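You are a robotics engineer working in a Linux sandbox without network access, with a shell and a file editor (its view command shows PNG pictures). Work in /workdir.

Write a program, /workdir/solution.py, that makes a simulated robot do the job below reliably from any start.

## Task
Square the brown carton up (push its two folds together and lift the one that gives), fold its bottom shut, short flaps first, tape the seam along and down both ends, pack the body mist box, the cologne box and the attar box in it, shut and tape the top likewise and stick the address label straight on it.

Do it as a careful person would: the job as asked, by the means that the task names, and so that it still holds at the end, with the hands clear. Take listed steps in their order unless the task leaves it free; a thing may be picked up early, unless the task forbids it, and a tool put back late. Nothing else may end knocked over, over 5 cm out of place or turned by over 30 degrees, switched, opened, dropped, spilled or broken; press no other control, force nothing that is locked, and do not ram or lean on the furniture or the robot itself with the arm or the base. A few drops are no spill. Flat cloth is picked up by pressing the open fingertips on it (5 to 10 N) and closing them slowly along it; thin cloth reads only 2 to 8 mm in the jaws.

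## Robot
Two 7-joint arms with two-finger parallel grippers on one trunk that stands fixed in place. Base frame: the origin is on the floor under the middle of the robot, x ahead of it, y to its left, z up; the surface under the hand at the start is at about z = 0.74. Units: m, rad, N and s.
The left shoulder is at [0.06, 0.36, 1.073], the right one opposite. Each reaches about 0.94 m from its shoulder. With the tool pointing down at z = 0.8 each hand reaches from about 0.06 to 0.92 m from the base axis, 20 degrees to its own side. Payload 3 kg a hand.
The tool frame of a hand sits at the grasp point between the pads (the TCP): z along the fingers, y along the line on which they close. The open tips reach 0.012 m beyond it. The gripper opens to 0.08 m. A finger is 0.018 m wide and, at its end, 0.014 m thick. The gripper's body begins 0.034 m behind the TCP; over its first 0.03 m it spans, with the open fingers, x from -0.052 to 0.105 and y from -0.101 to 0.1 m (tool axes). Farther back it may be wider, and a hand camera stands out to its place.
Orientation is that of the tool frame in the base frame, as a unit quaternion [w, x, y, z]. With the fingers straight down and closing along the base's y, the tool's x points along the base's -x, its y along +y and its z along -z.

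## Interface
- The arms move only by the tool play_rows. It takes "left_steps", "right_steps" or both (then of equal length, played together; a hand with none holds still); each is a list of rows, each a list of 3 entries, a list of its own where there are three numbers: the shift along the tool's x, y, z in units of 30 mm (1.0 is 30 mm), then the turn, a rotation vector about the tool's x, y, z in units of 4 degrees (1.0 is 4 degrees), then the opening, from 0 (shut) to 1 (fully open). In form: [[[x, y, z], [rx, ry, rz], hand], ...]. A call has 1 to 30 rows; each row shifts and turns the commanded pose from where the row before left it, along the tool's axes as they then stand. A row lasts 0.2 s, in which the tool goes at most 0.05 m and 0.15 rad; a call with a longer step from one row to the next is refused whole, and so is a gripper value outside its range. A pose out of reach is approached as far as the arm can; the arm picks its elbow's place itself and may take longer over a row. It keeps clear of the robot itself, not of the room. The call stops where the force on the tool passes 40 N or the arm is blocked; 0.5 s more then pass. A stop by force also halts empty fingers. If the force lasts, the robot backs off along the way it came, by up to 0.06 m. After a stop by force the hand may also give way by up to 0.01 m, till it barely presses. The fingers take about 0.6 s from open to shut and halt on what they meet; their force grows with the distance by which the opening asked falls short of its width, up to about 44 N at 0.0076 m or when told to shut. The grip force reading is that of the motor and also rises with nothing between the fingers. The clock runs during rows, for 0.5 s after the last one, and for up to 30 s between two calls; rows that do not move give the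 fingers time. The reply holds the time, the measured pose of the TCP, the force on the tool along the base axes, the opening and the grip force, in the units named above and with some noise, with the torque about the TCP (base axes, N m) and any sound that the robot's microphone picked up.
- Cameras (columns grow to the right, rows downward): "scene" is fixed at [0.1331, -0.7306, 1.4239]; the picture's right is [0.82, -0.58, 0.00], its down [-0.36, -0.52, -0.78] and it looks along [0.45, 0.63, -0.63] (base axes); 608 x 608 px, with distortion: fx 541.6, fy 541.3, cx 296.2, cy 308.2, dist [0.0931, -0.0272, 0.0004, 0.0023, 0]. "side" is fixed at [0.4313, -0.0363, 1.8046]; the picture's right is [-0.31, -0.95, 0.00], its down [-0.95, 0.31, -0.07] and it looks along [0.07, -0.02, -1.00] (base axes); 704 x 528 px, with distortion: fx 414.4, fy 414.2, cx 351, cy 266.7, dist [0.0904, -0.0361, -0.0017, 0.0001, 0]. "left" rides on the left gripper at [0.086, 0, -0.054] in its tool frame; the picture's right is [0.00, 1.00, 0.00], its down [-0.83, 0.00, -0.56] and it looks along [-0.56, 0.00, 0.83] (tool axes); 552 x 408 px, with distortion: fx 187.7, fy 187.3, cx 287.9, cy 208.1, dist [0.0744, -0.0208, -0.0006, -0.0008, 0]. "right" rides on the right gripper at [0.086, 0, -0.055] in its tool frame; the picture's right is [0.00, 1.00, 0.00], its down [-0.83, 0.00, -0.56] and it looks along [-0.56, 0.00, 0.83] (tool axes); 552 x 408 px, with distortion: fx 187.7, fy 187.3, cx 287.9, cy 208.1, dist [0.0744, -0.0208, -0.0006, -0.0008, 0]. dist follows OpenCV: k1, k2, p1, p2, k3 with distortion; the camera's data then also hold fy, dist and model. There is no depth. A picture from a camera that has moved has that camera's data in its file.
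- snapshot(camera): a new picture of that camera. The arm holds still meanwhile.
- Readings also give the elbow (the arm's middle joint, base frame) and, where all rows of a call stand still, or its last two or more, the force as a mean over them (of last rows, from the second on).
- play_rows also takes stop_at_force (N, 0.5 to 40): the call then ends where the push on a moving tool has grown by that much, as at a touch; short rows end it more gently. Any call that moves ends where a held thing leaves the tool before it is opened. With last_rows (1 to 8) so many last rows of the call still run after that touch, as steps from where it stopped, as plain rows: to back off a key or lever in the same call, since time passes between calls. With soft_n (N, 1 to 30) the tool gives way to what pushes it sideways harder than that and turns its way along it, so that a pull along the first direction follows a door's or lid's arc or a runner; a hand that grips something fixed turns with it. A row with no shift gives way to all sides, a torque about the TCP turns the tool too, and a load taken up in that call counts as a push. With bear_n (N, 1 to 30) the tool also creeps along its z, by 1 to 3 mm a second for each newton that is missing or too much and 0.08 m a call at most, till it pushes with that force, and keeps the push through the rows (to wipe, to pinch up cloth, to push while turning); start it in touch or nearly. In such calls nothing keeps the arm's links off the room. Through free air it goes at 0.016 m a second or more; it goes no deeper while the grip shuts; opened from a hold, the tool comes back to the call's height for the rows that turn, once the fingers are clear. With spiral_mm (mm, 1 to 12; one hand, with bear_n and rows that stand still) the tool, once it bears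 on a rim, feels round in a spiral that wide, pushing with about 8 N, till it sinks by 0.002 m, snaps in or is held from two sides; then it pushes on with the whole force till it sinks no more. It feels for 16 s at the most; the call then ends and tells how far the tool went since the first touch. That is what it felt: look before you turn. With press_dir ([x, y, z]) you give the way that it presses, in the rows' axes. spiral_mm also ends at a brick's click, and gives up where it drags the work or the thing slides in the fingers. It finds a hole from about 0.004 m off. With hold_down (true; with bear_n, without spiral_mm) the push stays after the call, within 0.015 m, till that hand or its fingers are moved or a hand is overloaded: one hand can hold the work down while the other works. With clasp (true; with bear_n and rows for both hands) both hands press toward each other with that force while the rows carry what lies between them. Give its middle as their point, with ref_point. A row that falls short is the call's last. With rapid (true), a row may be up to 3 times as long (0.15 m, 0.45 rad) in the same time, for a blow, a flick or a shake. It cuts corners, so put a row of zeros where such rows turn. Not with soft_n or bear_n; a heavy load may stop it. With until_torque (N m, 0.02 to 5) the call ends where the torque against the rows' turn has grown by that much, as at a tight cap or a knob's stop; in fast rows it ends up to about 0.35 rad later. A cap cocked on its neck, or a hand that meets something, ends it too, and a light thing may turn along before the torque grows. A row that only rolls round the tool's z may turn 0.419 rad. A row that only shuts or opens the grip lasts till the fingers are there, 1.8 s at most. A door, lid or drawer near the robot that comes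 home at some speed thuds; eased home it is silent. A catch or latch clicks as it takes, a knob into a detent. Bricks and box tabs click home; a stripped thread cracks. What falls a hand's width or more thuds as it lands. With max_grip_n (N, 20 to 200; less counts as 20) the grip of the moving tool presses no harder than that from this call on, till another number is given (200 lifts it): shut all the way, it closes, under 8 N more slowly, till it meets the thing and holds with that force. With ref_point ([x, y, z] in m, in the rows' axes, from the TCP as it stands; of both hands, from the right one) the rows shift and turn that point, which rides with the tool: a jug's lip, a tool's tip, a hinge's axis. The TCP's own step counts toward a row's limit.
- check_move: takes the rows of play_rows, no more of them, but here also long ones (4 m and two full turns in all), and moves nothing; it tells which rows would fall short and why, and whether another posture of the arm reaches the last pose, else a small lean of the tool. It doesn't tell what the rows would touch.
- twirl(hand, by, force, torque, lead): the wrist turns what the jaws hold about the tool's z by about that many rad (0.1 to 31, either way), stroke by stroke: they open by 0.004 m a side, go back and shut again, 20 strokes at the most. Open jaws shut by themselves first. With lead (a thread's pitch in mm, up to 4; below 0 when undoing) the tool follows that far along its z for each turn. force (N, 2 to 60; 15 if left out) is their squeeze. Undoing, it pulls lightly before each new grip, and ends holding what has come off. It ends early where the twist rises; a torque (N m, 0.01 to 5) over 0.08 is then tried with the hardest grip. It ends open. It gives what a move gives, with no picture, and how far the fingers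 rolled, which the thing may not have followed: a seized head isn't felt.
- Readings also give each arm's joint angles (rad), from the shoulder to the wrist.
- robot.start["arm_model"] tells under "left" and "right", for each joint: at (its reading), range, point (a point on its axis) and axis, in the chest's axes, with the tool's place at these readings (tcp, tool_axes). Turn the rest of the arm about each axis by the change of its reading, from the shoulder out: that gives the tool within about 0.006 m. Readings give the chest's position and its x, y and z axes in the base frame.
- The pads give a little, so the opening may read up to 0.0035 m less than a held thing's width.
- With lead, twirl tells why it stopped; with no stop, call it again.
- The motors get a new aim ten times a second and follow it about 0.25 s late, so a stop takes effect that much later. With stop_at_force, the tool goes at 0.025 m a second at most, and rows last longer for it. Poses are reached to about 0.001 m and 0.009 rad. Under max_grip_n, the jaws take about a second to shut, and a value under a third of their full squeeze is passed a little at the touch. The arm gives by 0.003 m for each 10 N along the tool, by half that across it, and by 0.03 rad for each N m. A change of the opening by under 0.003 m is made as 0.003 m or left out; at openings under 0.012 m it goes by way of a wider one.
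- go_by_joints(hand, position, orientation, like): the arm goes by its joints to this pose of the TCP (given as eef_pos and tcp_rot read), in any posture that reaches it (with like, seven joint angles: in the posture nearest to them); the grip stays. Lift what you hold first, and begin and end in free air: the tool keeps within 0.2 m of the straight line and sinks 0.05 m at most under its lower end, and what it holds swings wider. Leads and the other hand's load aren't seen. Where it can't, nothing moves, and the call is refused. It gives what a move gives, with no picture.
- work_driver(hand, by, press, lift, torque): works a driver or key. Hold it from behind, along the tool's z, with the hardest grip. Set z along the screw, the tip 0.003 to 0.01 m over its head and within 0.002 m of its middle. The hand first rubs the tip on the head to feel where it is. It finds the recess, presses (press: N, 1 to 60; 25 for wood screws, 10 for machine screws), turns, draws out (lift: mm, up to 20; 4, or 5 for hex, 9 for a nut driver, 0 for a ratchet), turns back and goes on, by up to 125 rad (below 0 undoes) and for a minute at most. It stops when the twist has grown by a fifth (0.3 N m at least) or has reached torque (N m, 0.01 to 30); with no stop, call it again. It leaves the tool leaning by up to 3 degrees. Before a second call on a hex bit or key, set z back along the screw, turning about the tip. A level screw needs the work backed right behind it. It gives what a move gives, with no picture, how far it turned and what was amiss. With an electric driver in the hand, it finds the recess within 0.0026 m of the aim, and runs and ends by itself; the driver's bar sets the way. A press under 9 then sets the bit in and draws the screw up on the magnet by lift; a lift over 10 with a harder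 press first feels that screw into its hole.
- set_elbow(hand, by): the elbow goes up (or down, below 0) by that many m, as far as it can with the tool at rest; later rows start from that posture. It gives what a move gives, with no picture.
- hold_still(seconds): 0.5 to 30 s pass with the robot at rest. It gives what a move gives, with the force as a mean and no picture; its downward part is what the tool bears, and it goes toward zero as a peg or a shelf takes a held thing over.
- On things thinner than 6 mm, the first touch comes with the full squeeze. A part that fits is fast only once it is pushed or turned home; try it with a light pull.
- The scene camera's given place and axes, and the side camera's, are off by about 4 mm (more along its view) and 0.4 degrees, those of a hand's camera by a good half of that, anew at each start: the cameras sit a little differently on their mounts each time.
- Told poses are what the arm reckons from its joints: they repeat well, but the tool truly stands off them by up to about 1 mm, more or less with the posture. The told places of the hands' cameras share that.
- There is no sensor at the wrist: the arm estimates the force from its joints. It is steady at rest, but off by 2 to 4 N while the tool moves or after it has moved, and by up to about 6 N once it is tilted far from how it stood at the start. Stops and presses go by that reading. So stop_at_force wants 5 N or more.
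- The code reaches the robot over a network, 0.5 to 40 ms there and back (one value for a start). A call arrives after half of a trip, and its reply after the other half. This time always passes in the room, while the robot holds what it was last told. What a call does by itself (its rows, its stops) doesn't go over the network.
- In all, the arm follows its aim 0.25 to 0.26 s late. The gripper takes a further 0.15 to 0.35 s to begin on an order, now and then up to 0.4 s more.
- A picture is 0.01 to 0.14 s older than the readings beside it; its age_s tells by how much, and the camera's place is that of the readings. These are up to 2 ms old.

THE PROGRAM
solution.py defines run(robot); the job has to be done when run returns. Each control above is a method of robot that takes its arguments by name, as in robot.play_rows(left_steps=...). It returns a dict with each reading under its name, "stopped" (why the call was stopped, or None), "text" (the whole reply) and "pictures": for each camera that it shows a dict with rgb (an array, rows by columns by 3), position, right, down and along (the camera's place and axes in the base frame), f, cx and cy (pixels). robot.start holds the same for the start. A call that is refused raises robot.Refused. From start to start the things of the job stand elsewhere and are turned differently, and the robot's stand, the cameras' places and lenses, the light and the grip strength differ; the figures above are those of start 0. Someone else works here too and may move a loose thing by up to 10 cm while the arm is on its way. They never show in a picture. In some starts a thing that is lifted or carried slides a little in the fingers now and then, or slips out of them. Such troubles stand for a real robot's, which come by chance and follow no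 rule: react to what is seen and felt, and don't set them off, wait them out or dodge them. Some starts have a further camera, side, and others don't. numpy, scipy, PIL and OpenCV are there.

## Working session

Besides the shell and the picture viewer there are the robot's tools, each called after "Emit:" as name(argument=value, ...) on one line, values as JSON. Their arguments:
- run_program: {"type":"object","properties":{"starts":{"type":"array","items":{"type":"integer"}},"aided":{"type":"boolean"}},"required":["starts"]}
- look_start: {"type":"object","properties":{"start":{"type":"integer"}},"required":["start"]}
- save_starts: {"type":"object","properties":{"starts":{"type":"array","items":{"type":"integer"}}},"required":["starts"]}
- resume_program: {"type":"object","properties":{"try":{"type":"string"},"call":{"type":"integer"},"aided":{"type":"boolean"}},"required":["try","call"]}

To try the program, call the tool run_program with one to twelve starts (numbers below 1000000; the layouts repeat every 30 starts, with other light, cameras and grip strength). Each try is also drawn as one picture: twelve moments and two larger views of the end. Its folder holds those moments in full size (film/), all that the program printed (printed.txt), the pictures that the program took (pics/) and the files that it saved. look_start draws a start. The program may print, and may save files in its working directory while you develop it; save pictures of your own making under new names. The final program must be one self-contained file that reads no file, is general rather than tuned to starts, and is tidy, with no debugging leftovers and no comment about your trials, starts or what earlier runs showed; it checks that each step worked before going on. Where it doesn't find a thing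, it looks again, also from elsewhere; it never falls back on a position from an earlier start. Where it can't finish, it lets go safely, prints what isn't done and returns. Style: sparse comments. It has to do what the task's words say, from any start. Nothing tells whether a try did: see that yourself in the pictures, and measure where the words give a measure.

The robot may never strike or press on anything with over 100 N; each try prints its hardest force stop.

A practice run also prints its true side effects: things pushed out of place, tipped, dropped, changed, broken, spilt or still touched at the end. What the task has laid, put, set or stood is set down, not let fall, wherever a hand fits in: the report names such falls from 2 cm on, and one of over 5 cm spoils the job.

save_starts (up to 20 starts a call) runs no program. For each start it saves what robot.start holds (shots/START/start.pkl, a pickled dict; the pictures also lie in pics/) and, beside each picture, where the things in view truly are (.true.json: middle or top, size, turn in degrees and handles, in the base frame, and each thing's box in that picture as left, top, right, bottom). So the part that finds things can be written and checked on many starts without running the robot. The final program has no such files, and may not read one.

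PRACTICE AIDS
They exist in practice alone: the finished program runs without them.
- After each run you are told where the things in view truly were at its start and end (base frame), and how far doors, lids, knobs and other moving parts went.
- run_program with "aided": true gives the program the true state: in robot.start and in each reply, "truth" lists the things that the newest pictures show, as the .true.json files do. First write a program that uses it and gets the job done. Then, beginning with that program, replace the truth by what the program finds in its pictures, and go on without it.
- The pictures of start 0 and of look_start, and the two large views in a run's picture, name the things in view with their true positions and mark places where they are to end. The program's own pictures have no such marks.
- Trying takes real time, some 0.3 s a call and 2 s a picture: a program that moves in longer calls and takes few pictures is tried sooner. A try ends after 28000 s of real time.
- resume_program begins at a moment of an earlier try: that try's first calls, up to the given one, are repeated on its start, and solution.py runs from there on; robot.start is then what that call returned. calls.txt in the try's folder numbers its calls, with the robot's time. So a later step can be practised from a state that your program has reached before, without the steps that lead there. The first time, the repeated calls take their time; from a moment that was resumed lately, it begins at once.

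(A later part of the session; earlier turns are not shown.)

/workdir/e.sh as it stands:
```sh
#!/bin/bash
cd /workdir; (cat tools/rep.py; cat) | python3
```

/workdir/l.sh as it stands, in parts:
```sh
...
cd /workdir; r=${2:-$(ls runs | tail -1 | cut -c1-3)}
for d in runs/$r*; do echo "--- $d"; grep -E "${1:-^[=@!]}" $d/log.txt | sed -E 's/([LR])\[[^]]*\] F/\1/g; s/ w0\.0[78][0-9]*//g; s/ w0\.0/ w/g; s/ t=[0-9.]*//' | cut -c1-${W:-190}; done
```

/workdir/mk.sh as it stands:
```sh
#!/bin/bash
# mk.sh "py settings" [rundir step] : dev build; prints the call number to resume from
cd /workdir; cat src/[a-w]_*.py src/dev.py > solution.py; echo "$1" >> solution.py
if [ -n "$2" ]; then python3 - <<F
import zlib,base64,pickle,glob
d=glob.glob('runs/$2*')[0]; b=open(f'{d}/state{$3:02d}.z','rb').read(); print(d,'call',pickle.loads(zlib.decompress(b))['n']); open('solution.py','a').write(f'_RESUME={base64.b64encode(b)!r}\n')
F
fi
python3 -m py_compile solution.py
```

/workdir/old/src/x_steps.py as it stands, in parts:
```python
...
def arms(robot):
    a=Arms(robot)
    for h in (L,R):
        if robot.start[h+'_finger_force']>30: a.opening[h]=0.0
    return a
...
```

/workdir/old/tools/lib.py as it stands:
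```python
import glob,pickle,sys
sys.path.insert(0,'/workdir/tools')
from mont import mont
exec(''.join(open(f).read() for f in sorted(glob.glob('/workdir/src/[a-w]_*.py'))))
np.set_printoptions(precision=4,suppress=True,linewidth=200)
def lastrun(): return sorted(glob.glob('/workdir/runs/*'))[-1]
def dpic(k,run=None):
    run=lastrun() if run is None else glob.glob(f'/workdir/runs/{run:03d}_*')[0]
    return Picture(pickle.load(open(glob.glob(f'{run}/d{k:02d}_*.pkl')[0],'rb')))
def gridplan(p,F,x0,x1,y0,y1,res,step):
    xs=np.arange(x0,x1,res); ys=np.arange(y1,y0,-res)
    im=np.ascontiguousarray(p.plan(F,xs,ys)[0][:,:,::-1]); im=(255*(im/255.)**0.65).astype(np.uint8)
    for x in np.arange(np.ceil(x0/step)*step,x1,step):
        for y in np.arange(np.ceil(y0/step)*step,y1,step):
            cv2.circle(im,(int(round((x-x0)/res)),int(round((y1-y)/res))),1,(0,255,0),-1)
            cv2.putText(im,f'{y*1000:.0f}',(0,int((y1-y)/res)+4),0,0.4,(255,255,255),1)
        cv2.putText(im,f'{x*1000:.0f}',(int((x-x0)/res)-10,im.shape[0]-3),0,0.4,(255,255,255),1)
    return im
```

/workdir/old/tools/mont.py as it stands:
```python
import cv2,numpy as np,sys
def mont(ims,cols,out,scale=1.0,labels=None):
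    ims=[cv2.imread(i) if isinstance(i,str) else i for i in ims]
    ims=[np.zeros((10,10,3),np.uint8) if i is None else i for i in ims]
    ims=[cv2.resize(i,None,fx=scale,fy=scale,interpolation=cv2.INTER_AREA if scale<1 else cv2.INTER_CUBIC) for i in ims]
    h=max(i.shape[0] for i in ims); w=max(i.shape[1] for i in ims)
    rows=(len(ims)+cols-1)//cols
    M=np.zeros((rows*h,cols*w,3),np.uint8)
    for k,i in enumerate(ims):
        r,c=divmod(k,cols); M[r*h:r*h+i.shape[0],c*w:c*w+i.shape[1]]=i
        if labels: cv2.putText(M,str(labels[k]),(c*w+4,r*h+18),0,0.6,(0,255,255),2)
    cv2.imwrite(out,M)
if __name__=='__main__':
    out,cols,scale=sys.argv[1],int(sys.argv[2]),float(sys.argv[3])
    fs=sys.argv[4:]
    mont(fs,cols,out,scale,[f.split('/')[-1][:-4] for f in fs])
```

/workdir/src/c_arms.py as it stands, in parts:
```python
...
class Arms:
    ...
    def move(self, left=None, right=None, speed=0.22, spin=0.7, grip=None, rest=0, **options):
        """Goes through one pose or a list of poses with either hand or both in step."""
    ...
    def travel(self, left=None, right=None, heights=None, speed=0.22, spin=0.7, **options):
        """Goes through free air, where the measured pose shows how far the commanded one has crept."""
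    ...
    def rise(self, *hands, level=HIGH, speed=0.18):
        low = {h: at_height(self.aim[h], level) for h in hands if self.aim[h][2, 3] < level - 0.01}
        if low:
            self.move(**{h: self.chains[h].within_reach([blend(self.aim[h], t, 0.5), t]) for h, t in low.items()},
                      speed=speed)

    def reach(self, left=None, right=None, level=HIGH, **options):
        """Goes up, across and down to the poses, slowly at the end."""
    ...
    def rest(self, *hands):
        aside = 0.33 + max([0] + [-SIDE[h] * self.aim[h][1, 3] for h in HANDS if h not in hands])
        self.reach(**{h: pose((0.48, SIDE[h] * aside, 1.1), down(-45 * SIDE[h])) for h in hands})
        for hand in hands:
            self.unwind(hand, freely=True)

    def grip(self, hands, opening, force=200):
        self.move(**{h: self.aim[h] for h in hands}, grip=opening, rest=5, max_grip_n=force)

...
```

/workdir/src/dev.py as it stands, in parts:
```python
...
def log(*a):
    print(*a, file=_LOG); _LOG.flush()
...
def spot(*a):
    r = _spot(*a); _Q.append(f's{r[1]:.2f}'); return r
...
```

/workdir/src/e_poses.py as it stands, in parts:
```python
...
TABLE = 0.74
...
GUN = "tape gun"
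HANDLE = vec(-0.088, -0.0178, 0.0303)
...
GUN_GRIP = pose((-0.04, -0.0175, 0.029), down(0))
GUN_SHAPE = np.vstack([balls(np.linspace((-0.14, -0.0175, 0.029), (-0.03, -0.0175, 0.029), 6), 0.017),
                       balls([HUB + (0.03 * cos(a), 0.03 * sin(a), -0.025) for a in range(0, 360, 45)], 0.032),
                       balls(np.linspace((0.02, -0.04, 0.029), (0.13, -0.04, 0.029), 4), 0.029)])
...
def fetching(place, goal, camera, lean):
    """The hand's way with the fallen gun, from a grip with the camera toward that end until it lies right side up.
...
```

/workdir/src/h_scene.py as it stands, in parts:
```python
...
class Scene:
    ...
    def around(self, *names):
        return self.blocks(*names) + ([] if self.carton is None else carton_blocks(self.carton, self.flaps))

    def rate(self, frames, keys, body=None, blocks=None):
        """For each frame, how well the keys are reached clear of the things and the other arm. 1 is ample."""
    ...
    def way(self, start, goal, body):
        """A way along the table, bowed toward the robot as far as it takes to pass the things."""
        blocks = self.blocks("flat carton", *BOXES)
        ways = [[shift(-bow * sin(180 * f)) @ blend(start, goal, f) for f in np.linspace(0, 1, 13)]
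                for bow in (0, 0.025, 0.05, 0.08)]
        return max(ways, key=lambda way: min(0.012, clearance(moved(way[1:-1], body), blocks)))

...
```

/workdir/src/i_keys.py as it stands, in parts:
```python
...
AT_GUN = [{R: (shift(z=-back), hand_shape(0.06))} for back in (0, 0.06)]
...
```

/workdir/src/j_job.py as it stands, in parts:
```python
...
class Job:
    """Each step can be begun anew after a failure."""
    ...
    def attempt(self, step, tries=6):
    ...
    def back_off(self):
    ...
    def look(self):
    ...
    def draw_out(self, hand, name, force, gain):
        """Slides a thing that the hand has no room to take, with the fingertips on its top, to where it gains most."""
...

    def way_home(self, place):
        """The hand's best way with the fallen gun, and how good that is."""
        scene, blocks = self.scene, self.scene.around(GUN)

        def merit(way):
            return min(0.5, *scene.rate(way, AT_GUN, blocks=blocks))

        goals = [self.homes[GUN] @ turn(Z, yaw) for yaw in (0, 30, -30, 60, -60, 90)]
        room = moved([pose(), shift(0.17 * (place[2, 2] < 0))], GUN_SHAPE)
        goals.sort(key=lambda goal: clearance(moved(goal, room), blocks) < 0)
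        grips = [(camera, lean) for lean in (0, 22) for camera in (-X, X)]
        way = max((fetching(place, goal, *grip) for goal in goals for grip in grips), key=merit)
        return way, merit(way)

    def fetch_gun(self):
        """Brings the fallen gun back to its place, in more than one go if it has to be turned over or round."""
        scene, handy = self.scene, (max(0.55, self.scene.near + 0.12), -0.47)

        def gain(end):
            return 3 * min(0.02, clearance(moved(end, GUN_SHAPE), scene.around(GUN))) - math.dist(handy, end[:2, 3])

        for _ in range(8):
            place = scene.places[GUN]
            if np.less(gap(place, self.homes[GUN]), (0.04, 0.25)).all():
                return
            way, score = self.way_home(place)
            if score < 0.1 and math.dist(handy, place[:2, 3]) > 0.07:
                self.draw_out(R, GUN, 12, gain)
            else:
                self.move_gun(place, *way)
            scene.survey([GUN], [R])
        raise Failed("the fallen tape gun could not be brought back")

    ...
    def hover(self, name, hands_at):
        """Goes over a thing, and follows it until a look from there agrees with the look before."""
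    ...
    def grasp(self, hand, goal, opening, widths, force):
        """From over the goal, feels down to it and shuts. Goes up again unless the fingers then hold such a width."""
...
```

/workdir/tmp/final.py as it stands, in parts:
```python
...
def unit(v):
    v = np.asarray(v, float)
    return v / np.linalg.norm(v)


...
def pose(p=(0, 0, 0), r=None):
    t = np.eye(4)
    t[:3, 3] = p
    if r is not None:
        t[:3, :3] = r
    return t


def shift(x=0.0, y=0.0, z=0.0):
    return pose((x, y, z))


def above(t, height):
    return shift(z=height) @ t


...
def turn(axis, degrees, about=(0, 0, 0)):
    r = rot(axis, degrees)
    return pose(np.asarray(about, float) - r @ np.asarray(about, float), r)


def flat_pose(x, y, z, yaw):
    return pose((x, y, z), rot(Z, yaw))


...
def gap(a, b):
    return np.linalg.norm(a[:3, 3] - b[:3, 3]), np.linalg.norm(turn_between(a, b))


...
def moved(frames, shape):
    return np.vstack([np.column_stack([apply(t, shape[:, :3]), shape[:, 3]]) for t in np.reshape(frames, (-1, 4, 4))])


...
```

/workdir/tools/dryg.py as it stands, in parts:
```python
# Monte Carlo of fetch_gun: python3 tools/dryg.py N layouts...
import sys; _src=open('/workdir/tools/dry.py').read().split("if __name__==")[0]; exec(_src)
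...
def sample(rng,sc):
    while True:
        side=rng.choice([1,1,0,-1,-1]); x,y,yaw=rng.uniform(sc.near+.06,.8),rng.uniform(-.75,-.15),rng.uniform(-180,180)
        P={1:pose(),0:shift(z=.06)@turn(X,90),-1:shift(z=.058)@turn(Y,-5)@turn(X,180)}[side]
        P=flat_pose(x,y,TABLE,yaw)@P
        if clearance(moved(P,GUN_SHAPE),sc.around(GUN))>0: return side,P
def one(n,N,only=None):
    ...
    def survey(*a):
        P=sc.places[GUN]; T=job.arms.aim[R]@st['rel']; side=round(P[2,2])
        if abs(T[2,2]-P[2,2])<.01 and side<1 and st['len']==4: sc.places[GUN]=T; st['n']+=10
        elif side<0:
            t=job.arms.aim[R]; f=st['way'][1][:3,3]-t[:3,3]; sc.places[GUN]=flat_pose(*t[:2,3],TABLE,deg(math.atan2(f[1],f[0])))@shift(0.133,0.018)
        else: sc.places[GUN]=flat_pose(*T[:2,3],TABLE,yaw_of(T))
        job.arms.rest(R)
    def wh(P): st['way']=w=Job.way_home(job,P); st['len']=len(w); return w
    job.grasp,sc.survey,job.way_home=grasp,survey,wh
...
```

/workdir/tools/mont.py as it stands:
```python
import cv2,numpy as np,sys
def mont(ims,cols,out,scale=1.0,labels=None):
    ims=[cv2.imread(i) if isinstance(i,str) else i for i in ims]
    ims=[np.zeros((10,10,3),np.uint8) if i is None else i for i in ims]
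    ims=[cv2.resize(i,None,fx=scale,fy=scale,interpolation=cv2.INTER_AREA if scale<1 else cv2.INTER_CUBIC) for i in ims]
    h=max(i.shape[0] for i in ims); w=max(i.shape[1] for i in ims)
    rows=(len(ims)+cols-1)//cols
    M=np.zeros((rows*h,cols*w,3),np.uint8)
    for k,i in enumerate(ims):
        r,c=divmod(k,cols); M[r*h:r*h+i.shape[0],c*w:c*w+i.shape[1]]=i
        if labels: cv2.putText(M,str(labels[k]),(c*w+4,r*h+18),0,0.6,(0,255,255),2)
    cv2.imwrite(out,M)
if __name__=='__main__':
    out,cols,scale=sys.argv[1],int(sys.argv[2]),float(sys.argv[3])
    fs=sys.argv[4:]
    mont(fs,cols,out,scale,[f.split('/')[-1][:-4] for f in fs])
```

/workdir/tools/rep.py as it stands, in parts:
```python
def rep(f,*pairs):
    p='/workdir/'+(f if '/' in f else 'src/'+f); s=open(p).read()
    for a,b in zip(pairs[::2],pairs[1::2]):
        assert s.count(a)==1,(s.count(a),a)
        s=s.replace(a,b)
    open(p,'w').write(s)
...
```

```bash
cd /workdir && python3 - <<'E'
s=open('tools/dryg.py').read()
s=s.replace("rng.uniform(-.75,-.15)","rng.uniform(-.75,-.05)")
s=s.replace("""        P=sc.places[GUN]; T=job.arms.aim[R]@st['rel']; side=round(P[2,2])
        if abs(T[2,2]-P[2,2])<.01 and side<1 and st['len']==4: sc.places[GUN]=T; st['n']+=10
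        elif side<0:""","""        P=sc.places[GUN]; T=job.arms.aim[R]@st.get('rel',pose()); side=round(P[2,2])
        if st.pop('drawn',0): o=unit(job.arms.aim[R][:2,0]); sc.places[GUN]=shift(*0.095*o)@P; st['n']+=10
        elif side<0:""")
s=s.replace("def wh(P): st['way']=w=Job.way_home(job,P); st['len']=len(w); return w","def wh(P): w=Job.way_home(job,P); st['way']=w[0]; return w\n    def do(*a): st['drawn']=1; Job.draw_out(job,*a)\n    job.draw_out=do")
open('tools/dryg.py','w').write(s)
E
time OMP_NUM_THREADS=1 timeout 560 python3 tools/dryg.py 14 0 27 28 26 2>&1 | tail -40
```

```text
== side 1 0 of 16
== side 0 1 of 8
27/11 side 0 (0.72,-0.08,44) goes 12  draw_out:256<fg r.finger-feeder=-4 | draw_out:257<fg r.finger-feeder=-13 | draw_out:258<fg r.finger-feeder=-8
== side -1 10 of 32
26/0 side -1 (0.64,-0.70,-283) goes 21  move_gun:315<fg r.REACH | move_gun:316<fg r.REACH
26/2 side -1 (0.70,-0.63,2) goes 21  move_gun:315<fg r.REACH | move_gun:316<fg r.REACH
26/4 side -1 (0.64,-0.43,-39) goes 1  move_gun:315<fg r.REACH | move_gun:316<fg r.REACH
26/6 side -1 (0.69,-0.55,-141) goes 11  move_gun:315<fg r.REACH | move_gun:316<fg r.REACH
26/7 side -1 (0.76,-0.53,-81) goes 11  move_gun:315<fg r.REACH | move_gun:316<fg r.REACH
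26/9 side -1 (0.73,-0.41,22) goes 11  move_gun:315<fg r.REACH | move_gun:316<fg r.REACH
26/10 side -1 (0.78,-0.33,-181) goes 21  move_gun:315<fg r.REACH | move_gun:316<fg r.REACH
26/11 side -1 (0.69,-0.57,5) goes 11  move_gun:315<fg r.REACH | move_gun:316<fg r.REACH
26/12 side -1 (0.76,-0.75,-101) goes 31  move_gun:315<fg r.REACH | move_gun:316<fg r.REACH
26/13 side -1 (0.74,-0.26,-106) goes 21  move_gun:315<fg r.REACH | move_gun:316<fg r.REACH
real	1m8.359s
user	2m2.426s
sys	0m0.244s
```

```bash
cd /workdir && ./e.sh <<'E'
rep('j_job.py','''    def way_home(self, place):
        """The hand's best way with the fallen gun, and how good that is."""
        scene, blocks = self.scene, self.scene.around(GUN)
''','''    def way_home(self, place, handy):
        """The hand's best way with the fallen gun, and how good that is. It may be turned over at the handy spot."""
        scene, blocks, upturned = self.scene, self.scene.around(GUN), place[2, 2] < 0
''','''        goals = [self.homes[GUN] @ turn(Z, yaw) for yaw in (0, 30, -30, 60, -60, 90)]
        room = moved([pose(), shift(0.17 * (place[2, 2] < 0))], GUN_SHAPE)
''','''        spots = [self.homes[GUN], handy] if upturned else [self.homes[GUN]]
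        goals = [spot @ turn(Z, yaw) for spot in spots for yaw in (0, 30, -30, 60, -60, 90)]
        room = moved([pose(), shift(0.17 * upturned)], GUN_SHAPE)
''','''        scene, handy = self.scene, (max(0.55, self.scene.near + 0.12), -0.47)
''','''        scene, handy = self.scene, shift(max(0.53, self.scene.near + 0.12), -0.47, TABLE)
''','''- math.dist(handy, end[:2, 3])''','''- gap(handy, end)[0]''','''self.way_home(place)
''','''self.way_home(place, handy)
''','''math.dist(handy, place[:2, 3]) > 0.07''','''gap(handy, place)[0] > 0.07''')
E
sed -i 's/def wh(P): w=Job.way_home(job,P)/def wh(*P): w=Job.way_home(job,*P)/' tools/dryg.py
OMP_NUM_THREADS=1 timeout 560 python3 tools/dryg.py 14 26 19 2>&1 | tail -20
(OMP_NUM_THREADS=1 python3 tools/dry.py > tmp/dry.txt 2>&1 &)
cat > tmp/hook.py <<'F'
def test(job):
    arms, scene = job.arms, job.scene
    job.look(); home = scene.places[GUN]; lf = scene.places['leaflet']
    for k, target in enumerate(((0.69, -0.38, -168), (0.62, -0.5, -170))):
        log('== target', target)
        job.homes[GUN] = home; arms.rest(*HANDS)
        place = job.hover(GUN, lambda at: {R: above(at @ GUN_GRIP, 0.14)}) @ turn(X, 180, HANDLE)
        goal = flat_pose(*target[:2], TABLE, target[2])
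        grip, *way = max((fetching(place, goal, c, 0) for c in (-X, X)), key=lambda w: scene.rate(w, AT_GUN, blocks=scene.around(GUN)).min())
        try:
            if k == 0:
                arms.reach(right=above(grip, 0.05), grip=0.08); job.grasp(R, grip, 0.07, (0.017, 0.036), 20)
                arms.rise(R, level=way[0][2, 3], speed=0.08); arms.travel(right=way[0]); arms.move(right=way, speed=0.06)
                arms.grip([R], 0.08); job.back_off(); scene.survey([GUN], [R])
            for to in ((0.4, -0.45), (0.7, -0.7)) if k == 0 else ((0.5, -0.2), (0.3, -0.3)):
                log('== draw', to)
                job.draw_out(R, GUN, 12, lambda end: -math.dist(end[:2, 3], to)); scene.survey([GUN], [R])
        except Failed as e: log('!setup', e)
        job.back_off()
        job.lost = [GUN]; job.attempt(job.find_lost); job.attempt(job.tidy_gun)
try: test(job)
except Exception as e: log('!CRASH', _tb.format_exc()[-300:])
F
./mk.sh "_FAILS=4; _UPTO=0; _HOOK=$(python3 -c "print(repr(open('tmp/hook.py').read()))")"
```

```text
== side 1 0 of 6
== side 0 1 of 5
19/2 side 0 (0.51,-0.46,41) goes 2  move_gun:317<fg r.REACH | move_gun:320<fg r.REACH | move_gun:321<fg r.REACH | fg:303 r.REACH
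== side -1 0 of 17
```

Emit:
run_program(starts=[91,105], aided=true)

```text
start 91: the program ran to its end; ended at 541 s after 237 calls; force stops 0; side effects: none; picture: runs/078_start91/film.png
truly, at the start (base frame, m): brown carton middle [0.414, -0.254, 0.742], turned -35.0 degrees; body mist box middle [0.376, -0.015, 0.758], turned 167.0 degrees; brown carton inside top [0.388, -0.29, 0.813], turned -35.0 degrees; cologne box middle [0.503, -0.007, 0.758], turned 86.0 degrees; attar box middle [0.362, 0.161, 0.758], turned 63.0 degrees; address label middle [0.623, 0.015, 0.815], turned -113.0 degrees; brown carton back wall middle [0.529, -0.333, 0.751], turned to 178.0 degrees (shut 90.0, open 0.0); brown carton back bottom flap middle [0.479, -0.404, 0.751], turned to 0.0 degrees (shut 90.0, open 0.0); brown carton back top flap middle [0.578, -0.262, 0.751], turned to 0.0 degrees (shut 90.0, open 0.0); brown carton front bottom flap middle [0.364, -0.325, 0.742], turned to 0.0 degrees (shut 90.0, open 0.0); brown carton left wall middle [0.389, -0.237, 0.748], turned to 2.0 degrees (shut 90.0, open 0.0); brown carton front top flap middle [0.463, -0.183, 0.742], turned to 0.0 degrees (shut 90.0, open 0.0); brown carton left bottom flap middle [0.342, -0.304, 0.748], turned to 0.0 degrees (shut 90.0, open 0.0); brown carton left top flap middle [0.436, -0.169, 0.748], turned to 0.0 degrees (shut 90.0, open 0.0); label feeder middle [0.662, -0.003, 0.777], turned -113.0 degrees; red tape gun middle [0.593, -0.63, 0.769], turned -15.0 degrees
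truly, at the end (base frame, m): brown carton middle [0.412, -0.251, 0.742], turned -19.0 degrees; body mist box middle [0.376, -0.015, 0.758], turned 167.0 degrees; brown carton inside top [0.398, -0.293, 0.813], turned -19.0 degrees; cologne box middle [0.503, -0.007, 0.758], turned 86.0 degrees; attar box middle [0.362, 0.161, 0.758], turned 63.0 degrees; address label middle [0.623, 0.015, 0.815], turned -113.0 degrees; brown carton back bottom flap middle [0.516, -0.378, 0.75], turned to 0.5 degrees (shut 90.0, open 0.0); brown carton back wall middle [0.544, -0.297, 0.751], turned to 178.0 degrees (shut 90.0, open 0.0); brown carton front bottom flap middle [0.384, -0.333, 0.742], turned to 0.0 degrees (shut 90.0, open 0.0); brown carton left bottom flap middle [0.357, -0.319, 0.748], turned to 0.0 degrees (shut 90.0, open 0.0); brown carton left wall middle [0.384, -0.241, 0.748], turned to 2.0 degrees (shut 90.0, open 0.0); brown carton back top flap middle [0.572, -0.215, 0.751], turned to 0.0 degrees (shut 90.0, open 0.0); brown carton right top flap middle [0.6, -0.229, 0.744], turned to 0.1 degrees (shut 90.0, open 0.0); brown carton front top flap middle [0.44, -0.17, 0.742], turned to -0.0 degrees (shut 90.0, open 0.0); brown carton left top flap middle [0.41, -0.164, 0.748], turned to 0.0 degrees (shut 90.0, open 0.0); red tape gun middle [0.595, -0.613, 0.769], turned 76.0 degrees
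truly, parts that move: brown carton back wall turns from 90 (shut) to 0 (open) degrees: 178 at the start, 178 to 178 on the way, 178 at the end; brown carton back bottom flap turns from 90 (shut) to 0 (open) degrees: 0 at the start, 0 to 0.6 on the way, 0.5 at the end; brown carton back top flap turns from 90 (shut) to 0 (open) degrees: 0 at the start, 0 to 0 on the way, 0 at the end; brown carton front bottom flap turns from 90 (shut) to 0 (open) degrees: 0 at the start, 0 to 0 on the way, 0 at the end; brown carton left wall turns from 90 (shut) to 0 (open) degrees: 2 at the start, 2 to 2 on the way, 2 at the end; brown carton front top flap turns from 90 (shut) to 0 (open) degrees: 0 at the start, 0 to 0 on the way, -0 at the end; brown carton left bottom flap turns from 90 (shut) to 0 (open) degrees: 0 at the start, 0 to 0 on the way, 0 at the end; brown carton left top flap turns from 90 (shut) to 0 (open) degrees: 0 at the start, 0 to 0 on the way, 0 at the end

start 105: the program ran to its end; ended at 488 s after 195 calls; force stops 0; side effects: none; picture: runs/078_start105/film.png
truly, at the start (base frame, m): brown carton middle [0.408, -0.138, 0.742], turned -108.0 degrees; body mist box middle [0.32, 0.148, 0.758], turned -119.0 degrees; brown carton inside top [0.365, -0.124, 0.813], turned -108.0 degrees; cologne box middle [0.439, 0.115, 0.758], turned 179.0 degrees; attar box middle [0.406, 0.275, 0.758], turned 40.0 degrees; address label middle [0.605, -0.003, 0.815], turned -88.0 degrees; brown carton front top flap middle [0.49, -0.164, 0.742], turned to 0.0 degrees (shut 90.0, open 0.0); brown carton left top flap middle [0.495, -0.134, 0.748], turned to 0.0 degrees (shut 90.0, open 0.0); brown carton back top flap middle [0.448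, -0.297, 0.751], turned to 0.0 degrees (shut 90.0, open 0.0); carton leaflet middle [0.879, -0.303, 0.873], turned -93.0 degrees; red tape gun middle [0.488, -0.456, 0.769], turned 19.0 degrees; brown carton right top flap middle [0.435, -0.325, 0.744], turned to -0.0 degrees (shut 90.0, open 0.0); label feeder middle [0.648, -0.001, 0.777], turned -88.0 degrees; brown carton left wall middle [0.417, -0.109, 0.748], turned to 2.0 degrees (shut 90.0, open 0.0); brown carton back wall middle [0.365, -0.271, 0.751], turned to 178.0 degrees (shut 90.0, open 0.0); brown carton right wall middle [0.356, -0.3, 0.744], turned to 2.0 degrees (shut 90.0, open 0.0)
truly, at the end (base frame, m): body mist box middle [0.32, 0.148, 0.758], turned -119.0 degrees; brown carton inside top [0.365, -0.124, 0.813], turned -108.0 degrees; cologne box middle [0.439, 0.115, 0.758], turned 179.0 degrees; attar box middle [0.406, 0.275, 0.758], turned 40.0 degrees; address label middle [0.605, -0.003, 0.815], turned -88.0 degrees; red tape gun middle [0.492, -0.456, 0.769], turned 20.0 degrees; brown carton back top flap middle [0.448, -0.297, 0.751], turned to 0.0 degrees (shut 90.0, open 0.0); brown carton right top flap middle [0.435, -0.325, 0.744], turned to -0.0 degrees (shut 90.0, open 0.0); brown carton back wall middle [0.365, -0.271, 0.751], turned to 178.0 degrees (shut 90.0, open 0.0); brown carton right wall middle [0.356, -0.3, 0.744], turned to 2.0 degrees (shut 90.0, open 0.0); brown carton front top flap middle [0.49, -0.164, 0.742], turned to 0.0 degrees (shut 90.0, open 0.0); brown carton left top flap middle [0.495, -0.134, 0.748], turned to 0.0 degrees (shut 90.0, open 0.0); brown carton back bottom flap middle [0.283, -0.245, 0.751], turned to 0.0 degrees (shut 90.0,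 open 0.0); brown carton right bottom flap middle [0.278, -0.275, 0.744], turned to -0.0 degrees (shut 90.0, open 0.0); brown carton left wall middle [0.417, -0.109, 0.748], turned to 2.0 degrees (shut 90.0, open 0.0); brown carton front bottom flap middle [0.326, -0.111, 0.742], turned to 0.0 degrees (shut 90.0, open 0.0)
truly, parts that move: brown carton front top flap turns from 90 (shut) to 0 (open) degrees: 0 at the start, 0 to 0 on the way, 0 at the end; brown carton left top flap turns from 90 (shut) to 0 (open) degrees: 0 at the start, 0 to 0 on the way, 0 at the end; brown carton back top flap turns from 90 (shut) to 0 (open) degrees: 0 at the start, 0 to 0 on the way, 0 at the end; brown carton right top flap turns from 90 (shut) to 0 (open) degrees: -0 at the start, -0 to -0 on the way, -0 at the end; brown carton left wall turns from 90 (shut) to 0 (open) degrees: 2 at the start, 2 to 2 on the way, 2 at the end; brown carton back wall turns from 90 (shut) to 0 (open) degrees: 178 at the start, 178 to 178 on the way, 178 at the end; brown carton right wall turns from 90 (shut) to 0 (open) degrees: 2 at the start, 2 to 2 on the way, 2 at the end; brown carton back bottom flap turns from 90 (shut) to 0 (open) degrees: 0 at the start, 0 to 0 on the way, 0 at the end
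```

```bash
cd /workdir && for s in 91 105; do echo "-- $s"; grep -E "^(==|!)|gun=|@see tape" runs/078_start$s/log.txt | sed -E 's/ t=[0-9.]+//; s/@see tape gun.* \(/@see (/' | cut -c1-150 | head -56; done
```

```text
-- 91
@see (0.592,-0.627,-14) err -1,3,0.5
== target (0.69, -0.38, -168)
@see (0.593,-0.629,-15) err 0,1,-0.4
#19  R[0.4606,-0.6116,1.1259] F[2,-1,-4] w0.022 | gun=[500,-605,990]y-16t72
#20  R[0.4667,-0.4095,1.1256] F[1,-1,-1] w0.022 | gun=[500,-385,990]y12t72
#21  R[0.653,-0.3701,0.9914] F[1,0,4] w0.022 | carton=[415,-249,742]y-23t0 gun=[565,-372,877]y-167t124
#22  R[0.8171,-0.3345,0.7712] F[1,-1,4] w0.022 | carton=[413,-249,745]y-19t2 gun=[670,-349,775]y-168t178
#23  R[0.8172,-0.3347,0.7702] F[1,0,4] w0.0799 | gun=[675,-351,772]y-167t174
@see (0.675,-0.348,-169) err -0,3,-1.8
== draw (0.4, -0.45)
#42 draw_out R[0.5489,-0.3982,0.8217] F[7,2,18] w0.0147 | gun=[595,-375,782]y-140t176
#43 look_from.survey R[0.5457,-0.3989,1.0506] F[1,-2,2] w0.0147 | gun=[590,-378,775]y-138t173
@see (0.591,-0.378,-138) err 1,-0,-0.1
== draw (0.7, -0.7)
#55 draw_out R[0.5583,-0.3982,0.8214] F[3,-1,6] w0.0148 | gun=[592,-366,779]y-147t177
#57 draw_out R[0.5594,-0.4008,0.8205] F[0,-6,20] w0.0155 | gun=[593,-367,779]y-148t174
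#58 draw_out R[0.5855,-0.4957,0.8135] F[4,-1,9] w0.0147 | carton=[412,-251,745]y-19t2 gun=[616,-460,770]y-145t175
#59 look_from.survey R[0.5842,-0.4955,1.0506] F[4,0,2] w0.0148 | gun=[617,-461,769]y-145t173
@see (0.615,-0.461,-146) err -2,0,-1.3
@see (0.614,-0.460,-147) err -3,1,-1.6
#88 grasp.move_gun R[0.7344,-0.401,0.7628] F[1,-2,4] w0.0228 | gun=[616,-460,770]y-146t176
#89 move_gun.fetch_gun R[0.7333,-0.402,1.1251] F[1,-2,-4] w0.022 | carton=[412,-251,742]y-19t0 gun=[696,-407,990]y-145t105
#90 move_gun.fetch_gun R[0.6641,-0.4145,1.1251] F[1,0,-3] w0.022 | gun=[640,-440,990]y-104t103
#91 move_gun.fetch_gun R[0.619,-0.5893,0.9958] F[2,0,2] w0.022 | gun=[622,-507,877]y75t56
#92 move_gun.fetch_gun R[0.5757,-0.7578,0.7906] F[1,-1,1] w0.022 | perfum=[1020,-826,802]y-88t0 gun=[595,-613,776]y76t3
#93 move_gun.fetch_gun R[0.5761,-0.7588,0.7712] F[2,-3,6] w0.022 | perfum=[1020,-748,802]y-92t0 gun=[595,-613,771]y76t2
#94 move_gun.fetch_gun R[0.5763,-0.7585,0.7716] F[1,0,1] w0.0799 | perfum=[1020,-826,802]y-88t0 gun=[595,-613,769]y76t0
@see (0.934,0.291,-95) err 339,904,9.3
!#105 draw_out.fetch_gun R[0.7792,0.139,1.0382] F[1,-1,1] w0.015 right hand out of reach, approached as far as the arm can: row 1 (row 1: the arm is s
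!FAILED a pose was out of reach find_lost fetch_gun draw_out reach sink
@see (0.573,-0.615,79) err -22,-2,2.6
!FAILED a hand met nothing where it was to press find_lost fetch_gun draw_out press
@see (0.573,-0.614,78) err -22,-1,2.4
!FAILED a hand met nothing where it was to press find_lost fetch_gun draw_out press
@see (0.573,-0.614,79) err -22,-1,2.5
!FAILED a hand met nothing where it was to press find_lost fetch_gun draw_out press
@see (0.572,-0.616,79) err -23,-3,2.7
!FAILED a hand met nothing where it was to press find_lost fetch_gun draw_out press
!CRASH line 1363, in attempt
== done real 609
-- 105
@see (0.489,-0.455,20) err 1,1,1.3
== target (0.69, -0.38, -168)
@see (0.489,-0.456,19) err 1,-0,-0.2
#18  R[0.3693,-0.5159,1.1259] F[1,-1,-5] w0.022 | gun=[397,-488,990]y19t72
#19  R[0.4663,-0.4083,1.1253] F[0,-1,-4] w0.022 | gun=[494,-384,989]y13t73
#20  R[0.6526,-0.3696,0.9908] F[0,0,1] w0.022 | gun=[564,-371,877]y-168t124
#21  R[0.8182,-0.3341,0.7741] F[-3,0,8] w0.022 | perfum=[970,-726,802]y-88t0 eaflet=[922,-299,873]y-89t0 gun=[671,-348,771]y-168t178
#22  R[0.8177,-0.334,0.775] F[2,-1,1] w0.0799 | gun=[672,-348,768]y-168t178
@see (0.884,-0.341,11) err 212,7,-0.6
== draw (0.4, -0.45)
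!#37 draw_out R[0.8507,-0.3433,0.8148] F[-1,-1,-1] w0.0151 stopped in row 10 (right hand): the force on the tool changed by as much as was asked; the 
!setup the hand cannot get at the tape gun
@see (0.673,-0.351,-167) err 1,-3,1.2
#60 draw_out.fetch_gun R[0.6357,-0.3517,0.8127] F[-2,1,10] w0.0151 | gun=[673,-349,769]y-168t180
#62 draw_out.fetch_gun R[0.5661,-0.4228,0.8131] F[4,5,18] w0.0148 | gun=[604,-419,770]y-167t179
#63 look_from.survey R[0.5622,-0.4243,1.0507] F[-1,0,0] w0.0151 | gun=[604,-421,767]y-168t176
@see (0.810,-0.364,13) err 206,57,0.7
#76 grasp.move_gun R[0.686,-0.4232,0.7705] F[-1,0,1] w0.022 | gun=[604,-424,767]y-167t176
#77 move_gun.fetch_gun R[0.6862,-0.4232,0.8006] F[0,0,-4] w0.022 | perfum=[970,-726,802]y-88t0 gun=[604,-424,796]y-167t177
#79 move_gun.fetch_gun R[0.6817,-0.4017,0.8202] F[2,-3,3] w0.022 | perfum=[970,-648,802]y-92t0 gun=[603,-415,801]y-166t139
#80 move_gun.fetch_gun R[0.6829,-0.4031,0.8127] F[5,-3,10] w0.022 | gun=[602,-413,799]y-168t138
#81 move_gun.fetch_gun R[0.6831,-0.403,0.813] F[2,-2,1] w0.0799 | gun=[612,-439,767]y-163t176
#83 look_from.survey R[0.481,-0.3502,1.1183] F[0,0,0] w0.0799 | gun=[613,-442,767]y-163t175
#88 look_from.survey R[0.6795,-0.2455,1.1182] F[1,1,0] w0.0799 | gun=[615,-445,768]y-163t174
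#90 look_from.survey R[0.4626,-0.6349,1.1228] F[0,2,0] w0.0799 | gun=[615,-444,767]y-164t176
@see (0.616,-0.446,-163) err 1,-2,1.4
#92 move_gun.fetch_gun R[0.7473,-0.424,1.05] F[0,-1,-1] w0.0799 | perfum=[970,-726,802]y-88t0 gun=[618,-448,767]y-164t176
#93 move_gun.fetch_gun R[0.7469,-0.4233,0.8106] F[0,-1,0] w0.0799 | gun=[619,-451,768]y-164t174
#95 grasp.move_gun R[0.7466,-0.4229,0.7595] F[0,-1,0] w0.0698 | gun=[620,-450,767]y-165t176
#96 grasp.move_gun R[0.7467,-0.4231,0.7598] F[0,-2,0] w0.0223 | gun=[619,-448,767]y-162t176
#97 move_gun.fetch_gun R[0.7467,-0.4232,1.1246] F[1,0,-5] w0.022 | perfum=[970,-570,795]y-89t0 gun=[711,-417,991]y-162t105
#98 move_gun.fetch_gun R[0.6575,-0.2838,1.1246] F[2,-2,-4] w0.022 | gun=[631,-296,989]y-119t102
#99 move_gun.fetch_gun R[0.5674,-0.44,0.9967] F[-2,1,0] w0.022 | gun=[592,-364,879]y60t58
#100 move_gun.fetch_gun R[0.4812,-0.5908,0.7915] F[-1,0,0] w0.022 | gun=[539,-458,778]y60t4
#101 move_gun.fetch_gun R[0.4815,-0.5913,0.7709] F[0,-3,5] w0.022 | gun=[539,-458,770]y60t1
@see (0.538,-0.458,61) err -1,-0,1.1
#117 move_gun.fetch_gun R[0.5346,-0.5023,0.8198] F[1,0,-7] w0.022 | gun=[540,-458,816]y61t0
#118 move_gun.fetch_gun R[0.4579,-0.4845,0.8197] F[2,0,-3] w0.022 | gun=[490,-454,815]y20t2
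#119 move_gun.fetch_gun R[0.4579,-0.4848,0.7895] F[3,0,-4] w0.022 | gun=[490,-455,784]y20t2
#120 move_gun.fetch_gun R[0.4589,-0.4849,0.7726] F[0,0,6] w0.022 | gun=[491,-455,769]y20t0
@see (0.491,-0.456,21) err 1,-1,0.6
@see (0.492,-0.456,20) err 2,-1,0.0
== target (0.62, -0.5, -170)
@see (0.491,-0.455,21) err 1,0,0.5
== draw (0.5, -0.2)
#147 draw_out R[0.6129,-0.3826,0.8129] F[-3,-4,14] w0.0155 | gun=[580,-405,769]y20t0
@see (0.580,-0.404,21) err 0,1,1.3
== draw (0.3, -0.3)
#165 draw_out R[0.5199,-0.4348,0.8127] F[0,0,15] w0.0155 | gun=[493,-456,769]y20t0
@see (0.493,-0.456,20) err 1,-0,0.5
@see (0.492,-0.457,21) err 0,-1,0.6
@see (0.493,-0.456,20) err 1,0,0.3
== done real 573
```

```bash
cd /workdir && ls tools; grep -l fallen_gun tools/*.py tmp/*.py; cat tools/lib.py; grep -B9 "err 339,904" runs/078_start91/log.txt | grep ^pic; grep -B9 "err 212,7" runs/078_start105/log.txt | grep ^pic; sed -n 125,192p src/f_cam.py
```

```text
drift.py
dry.py
dryg.py
evalg.py
evals.py
evalv.py
layouts.py
lib.py
maps.py
mont.py
parkmap.py
parks.py
plan.py
rep.py
roll.py
roll2.py
slides.py
stands.py
stubs.py
truth.py
wind.py
wrap.py
tools/evalg.py
tmp/final.py
import glob,pickle,sys,time,os
sys.path.insert(0,'/workdir/tools')
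from mont import mont
exec(''.join(open(f).read() for f in sorted(glob.glob('/workdir/src/[a-w]_*.py'))))
np.set_printoptions(precision=4,suppress=True,linewidth=200)
def lastrun(): return sorted(glob.glob('/workdir/runs/*'))[-1]
def raw(f):
    d=pickle.load(open(f[:-4]+'.pkl','rb')); d['rgb']=np.ascontiguousarray(cv2.imread(f[:-4]+'.png')[:,:,::-1]); return d
def files(run,pat='*'): return sorted(glob.glob(f'{run}/d*{pat}*.pkl'))
def rundir(n,s=''): return sorted(glob.glob(f'/workdir/runs/{n:03d}_start{s}' if s!='' else f'/workdir/runs/{n:03d}_*'))
def tpose(t): return flat_pose(*t.get('centre',t.get('top')),t['yaw'])
SURV=sorted([d for n in (34,35,36) for d in rundir(n)],key=lambda d:int(d.split('start')[1]))
def gridplan(p,F,x0,x1,y0,y1,res,step):
    xs=np.arange(x0,x1,res); ys=np.arange(y1,y0,-res)
    U,V=np.meshgrid(xs,ys); q=p.project(apply(F,np.stack([U,V,0*U],-1))).astype(np.float32); im=cv2.remap(np.ascontiguousarray(p.rgb[:,:,::-1]),q[...,0],q[...,1],cv2.INTER_CUBIC); im=(255*(im/255.)**0.65).astype(np.uint8)
    for x in np.arange(np.ceil(x0/step)*step,x1,step):
        for y in np.arange(np.ceil(y0/step)*step,y1,step):
            cv2.circle(im,(int(round((x-x0)/res)),int(round((y1-y)/res))),1,(0,255,0),-1)
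            cv2.putText(im,f'{y*1000:.0f}',(0,int((y1-y)/res)+4),0,0.4,(255,255,255),1)
        cv2.putText(im,f'{x*1000:.0f}',(int((x-x0)/res)-10,im.shape[0]-3),0,0.4,(255,255,255),1)
    return im
def recs(d):
    f=open(d+'/rec.pkl','rb'); out=[]
    try:
        while 1: out.append(pickle.load(f))
    except EOFError: return out
def picture(f,mount=None):
    r=raw(f); h=f[:-4].split('_')[-1]
    if 'tool' not in r:
        d=os.path.dirname(f); t=float(open(d+'/calls.txt').read().split('\n')[r['call']-1].split()[1]); s=[x[2] for x in recs(d) if x[2]['clock']<=t+0.11][-1]
        r['tool']=pose(s[h+'_eef_pos'],Rotation.from_quat(np.roll(s[h+'_tcp_rot'],-1)).as_matrix()); r['opening']=s[h+'_grip_width']
    p=Picture(r,r['tool'],r['opening'])
    if mount is not None: p.correct(mount[h])
    p.rgb=r['rgb']; p.truth=r['truth']; p.tool=r['tool']; p.fresh=r['fresh']; return p
def classes(p):
    im=np.zeros(p.rgb.shape,np.uint8)
    for k,c in dict(table=(90,60,30),card=(60,130,190),tape=(0,255,0),crimson=(160,0,255),red=(0,0,255),yellow=(0,255,255),navy=(255,60,60),white=(255,255,255),black=(110,110,110)).items(): im[p.masks[k]>0.5]=c
    im[p.clear<0.5]//=3; return im
def drawn(p,faces,im=None):
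    im=np.ascontiguousarray(p.rgb[:,:,::-1]) if im is None else im
    for q in p.project(rims(faces)).reshape(-1,2): cv2.circle(im,tuple(np.int32(q.round()).tolist()),0,(0,255,0),-1)
    return im
def tr(T,n):
    k={'flat carton':'brown carton','tape gun':'red tape gun','label':'address label','leaflet':'carton leaflet'}.get(n,n)
    if k not in T: return None
    F=tpose(T[k])
    if n=='flat carton': F=F@shift(0.07)
    return vec(F[0,3],F[1,3],yaw_of(F)+(90 if 'box' in n else 0))
def err(v,t,n): e=v-t; return vec(e[0]*1000,e[1]*1000,wrap(e[2],180 if 'box' in n else 360))
def camerr(p,v):
    C=pose(p.at,p.axes); return C@inv(pose(v[:3],Rotation.from_rotvec(np.radians(v[3:6])).as_matrix()))@inv(C)
def mounts(d): return {h:np.median(sum([mount_errors(picture(f)) for f in files(d,h)[:2]],[]) or [0*X],0) for h in HANDS}
def ktrue(T):
    t=T['brown carton']; up=t['centre'][2]<0.83; sk=(T['right wall']['now']-90); K=flat_pose(*t['centre'][:2],UPRIGHT if up else UPENDED,t['yaw'])@shift(-0.07*sin(sk),(0.00175+0.07*cos(sk))*(-1 if up else 1)); sk*=-1 if up else 1
    e='top' if up else 'bottom'; g=lambda n:[v['now'] for k,v in T.items() if k.startswith(n) and e in k][0]
    return K,sk,[g('left'),g('right'),*((g('back'),g('front')) if up else (g('front'),g('back')))]
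def meas(r,h): return pose(r[h+'_eef_pos'],Rotation.from_quat(np.roll(r[h+'_tcp_rot'],-1)).as_matrix())
def state(d,k):
    import zlib; return pickle.loads(zlib.decompress(open(f'{d}/state{k:02d}.z','rb').read()))
def track(d):
    k=int(sorted(glob.glob(d+'/state*.z'))[0][-4:-2]); aim=dict(state(d,k)['arms']['aim'])
    for name,kw,r in recs(d):
        for h in HANDS:
            for m,s,_ in kw.get(h+'_steps',[]): aim[h]=aim[h]@pose(np.array(m)*0.03,Rotation.from_rotvec(np.radians(s)*4).as_matrix())
            if r['stopped'] and h+'_steps' in kw: aim[h]=meas(r,h)
        yield r,dict(aim),kw

def unfold(p,K,res=0.0008):
    """end wall, top, end wall in a row"""
    u=np.arange(-0.2035,0.2035,res); v=np.arange(0.08,-0.08,-res); U,V=np.meshgrid(u,v)
    P=np.stack([np.clip(U,-0.1035,0.1035),V,SHUT+0.0015-np.maximum(0,np.abs(U)-0.1035)],-1); q=p.project(apply(K,P)).astype(np.float32)
    im=cv2.remap(np.ascontiguousarray(p.rgb[:,:,::-1]),q[...,0],q[...,1],cv2.INTER_CUBIC); c=apply(inv(K),p.at)
    im[(np.abs(U)>0.1035)&(np.sign(U)*c[0]<0.11)]=0; return im
pic 26 look_from.survey right 
pic 27 look_from.survey right 
pic 28 look_from.survey right 
pic 29 look_from.survey right 
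pic 6 look_from.survey right 
pic 7 look_from.survey right 
pic 8 look_from.survey right 
pic 9 look_from.survey right 
        for colour, weight, height, points in patches:
            kernel = np.histogram2d(*(rot(Z, yaw)[:2, :2] @ points.T), bins)[0] * weight / len(points)
            score += cv2.filter2D(views[colour, height], -1, kernel, borderType=cv2.BORDER_CONSTANT)
        i, j = np.unravel_index(score.argmax(), score.shape)
        best = max(best, (score[i, j], xs[i], ys[j], yaw))
    return vec(*best[1:]), best[0]


def rims(faces):
    along = np.linspace(0.04, 0.96, 14)[:, None]
    return faces[:, :, None] * (1 - along) + np.roll(faces, -1, 1)[:, :, None] * along


def outline_errors(picture, colour, faces, variants, reach):
    """Along the outline of some quadrangles: how far out the colour ends, whether it does, and how variants move it."""
    pixels = picture.project(rims(faces))
    tangents = np.gradient(pixels, axis=2)
    normals = tangents[..., ::-1] * (1, -1) / (np.linalg.norm(tangents, axis=-1, keepdims=True) + 1e-9)
    normals *= np.sign(((pixels - pixels.mean((1, 2), keepdims=True)) * normals).sum((2, 3), keepdims=True))
    outside = picture.clear.copy()
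    for face, corners in zip(pixels, picture.project(faces)):
        cv2.fillPoly(outside, [np.int32(np.concatenate([corners[:, None], face], 1).reshape(-1, 2).round())], 0)
    use = (pick(outside, pixels + 2 * normals) > 0.7) & (pick(outside, pixels + 4 * normals) > 0.9)
    use &= (pick(picture.clear, pixels - 4 * normals) > 0.9) & (np.linalg.norm(tangents, axis=-1) > 0.4)
    steps = np.arange(-reach - 3, reach + 3.1, 0.5)
    across = pixels[use][:, None] + normals[use][:, None] * steps[:, None]
    fall = -ndimage.gaussian_filter1d(pick(picture.masks[colour], across), 2.5, order=1, mode="nearest")
    rows, at = np.arange(len(fall)), (fall * (1 - 0.5 * np.abs(steps) / reach))[:, 5:-5].argmax(1) + 5
    change = ndimage.gaussian_filter1d([pick(plane, across) for plane in picture.planes], 1.5, order=1, mode="nearest")
    contrast, errors = np.maximum(0, (change * change[:, rows, at, None]).sum(0)) ** 2 + 1e-9, steps[at]
    for _ in range(2):
        weights = contrast * np.exp(-0.5 * ((steps - errors[:, None]) / 1.8) ** 2)
        errors = weights @ steps / weights.sum(1)
    found = (fall[rows, at] > 0.06) & (pick(picture.clear, pixels[use] + normals[use] * (errors[:, None] + 2)) > 0.9)
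    moves = [((picture.project(rims(v)) - pixels) * normals).sum(-1)[use] for v in variants]
    return np.column_stack([errors, found, *moves])


def fit(sightings, guess, spread):
    """Fits outlines, each given as (picture, colour, shape(*values)). Returns the values and the share that fits."""
    guess, spread = np.asarray(guess, float), np.asarray(spread, float)
    change, quality = np.zeros(len(guess) + 1), 0.0
    for reach in 18, 10, 5, 3:
        values = guess + change[:-1] * spread
        varied = values + np.diag(spread / 20)
        rows = [outline_errors(picture, colour, shape(*values), [shape(*v) for v in varied], reach)
                for picture, colour, shape in sightings]
        if sum(map(len, rows)) < 30:
            return guess, 0.0
        rows = np.vstack(rows)
        slopes = np.column_stack([rows[:, 2:] * 20, np.full(len(rows), 0.5)])
        wanted, left = rows[:, 0] + slopes @ change, rows[:, 0]
        for width in reach * np.geomspace(0.8, 0.3, 5):
            weighted = slopes.T * rows[:, 1] / (1 + (left / width) ** 2) ** 2
            change = np.linalg.solve(weighted @ slopes + 2 * np.eye(len(change)), weighted @ wanted)
            left = wanted - slopes @ change
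        quality = np.mean(rows[:, 1] * (np.abs(left) < 1.6))
    return guess + change[:-1] * spread, quality


def best_fit(sightings, guesses, spread):
    return max((fit(sightings, guess, spread) for guess in guesses), key=lambda result: result[1])


def mount_errors(picture):
    """How far the camera is off its told place on the tool, if the pads of the open fingers show it well."""
    error, quality = fit([(picture, "black", lambda *e: apply(picture.tool, PADS - e))], (0, 0, 0), [0.003] * 3)
    return [error] if quality > 0.5 else []
```

```bash
cd /workdir && cat tools/evalg.py; python3 tools/mont.py /workdir/tmp/a.png 4 0.75 runs/078_start91/d02[6-9]*.png runs/078_start105/d00[6-9]*.png
```

```text
import sys; sys.path.insert(0,'/workdir/tools'); exec(open('/workdir/tools/lib.py').read())
_s,_f=spot,fit
def spot(*a):
    r=_s(*a); Q.append(round(float(r[1]),2)); return r
def show(d,fs):
    global Q,T; Q=[]; T=[]
    m=mounts(d); ps=[picture(f[:-4]+'.pkl',m) for f in fs]; t=raw(fs[-1][:-4]+'.pkl')['truth']['red tape gun']; t0=time.time()
    P,q=fallen_gun(ps,(XS[:,None]>0.23)&(YS<0.3)&(XS[:,None]<0.95))
    print(d[5:8],len(fs),max(Q),f'q{q:.2f}',((apply(P,Z*.029)-t['centre'])*1000).round(),round(wrap(yaw_of(P)-t['yaw'])),round(deg(math.acos(P[2,2]))),t['tilt'],P[2,:2].round(2),f'{time.time()-t0:.0f}s',flush=True)
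G=lambda d,p:sorted(glob.glob(f'runs/{d}/d*{p}*.png'))
for d in '052_start5','054_start5': show('runs/'+d,G(d,'find_lost')[-8:][:4])
d="056_start5"; fs=G(d,'survey.find_lost'); show('runs/'+d,fs[:4]); show('runs/'+d,fs[4:8]); show('runs/'+d,G(d,'survey.fetch')[-2:])
for d,p,a,b in [('058_start27','survey.find_lost',0,8),('058_start27','survey.find_lost',8,16),('059_start27','survey.find_lost',0,8),*[('060_start27','survey.find_lost',k,k+8) for k in (0,8,16,24)],('061_start27','survey_',0,4),('061_start27','survey.find_lost',0,8),('060_start27','survey.fetch',0,4)]: show('runs/'+d,G(d,p)[a:b])
```

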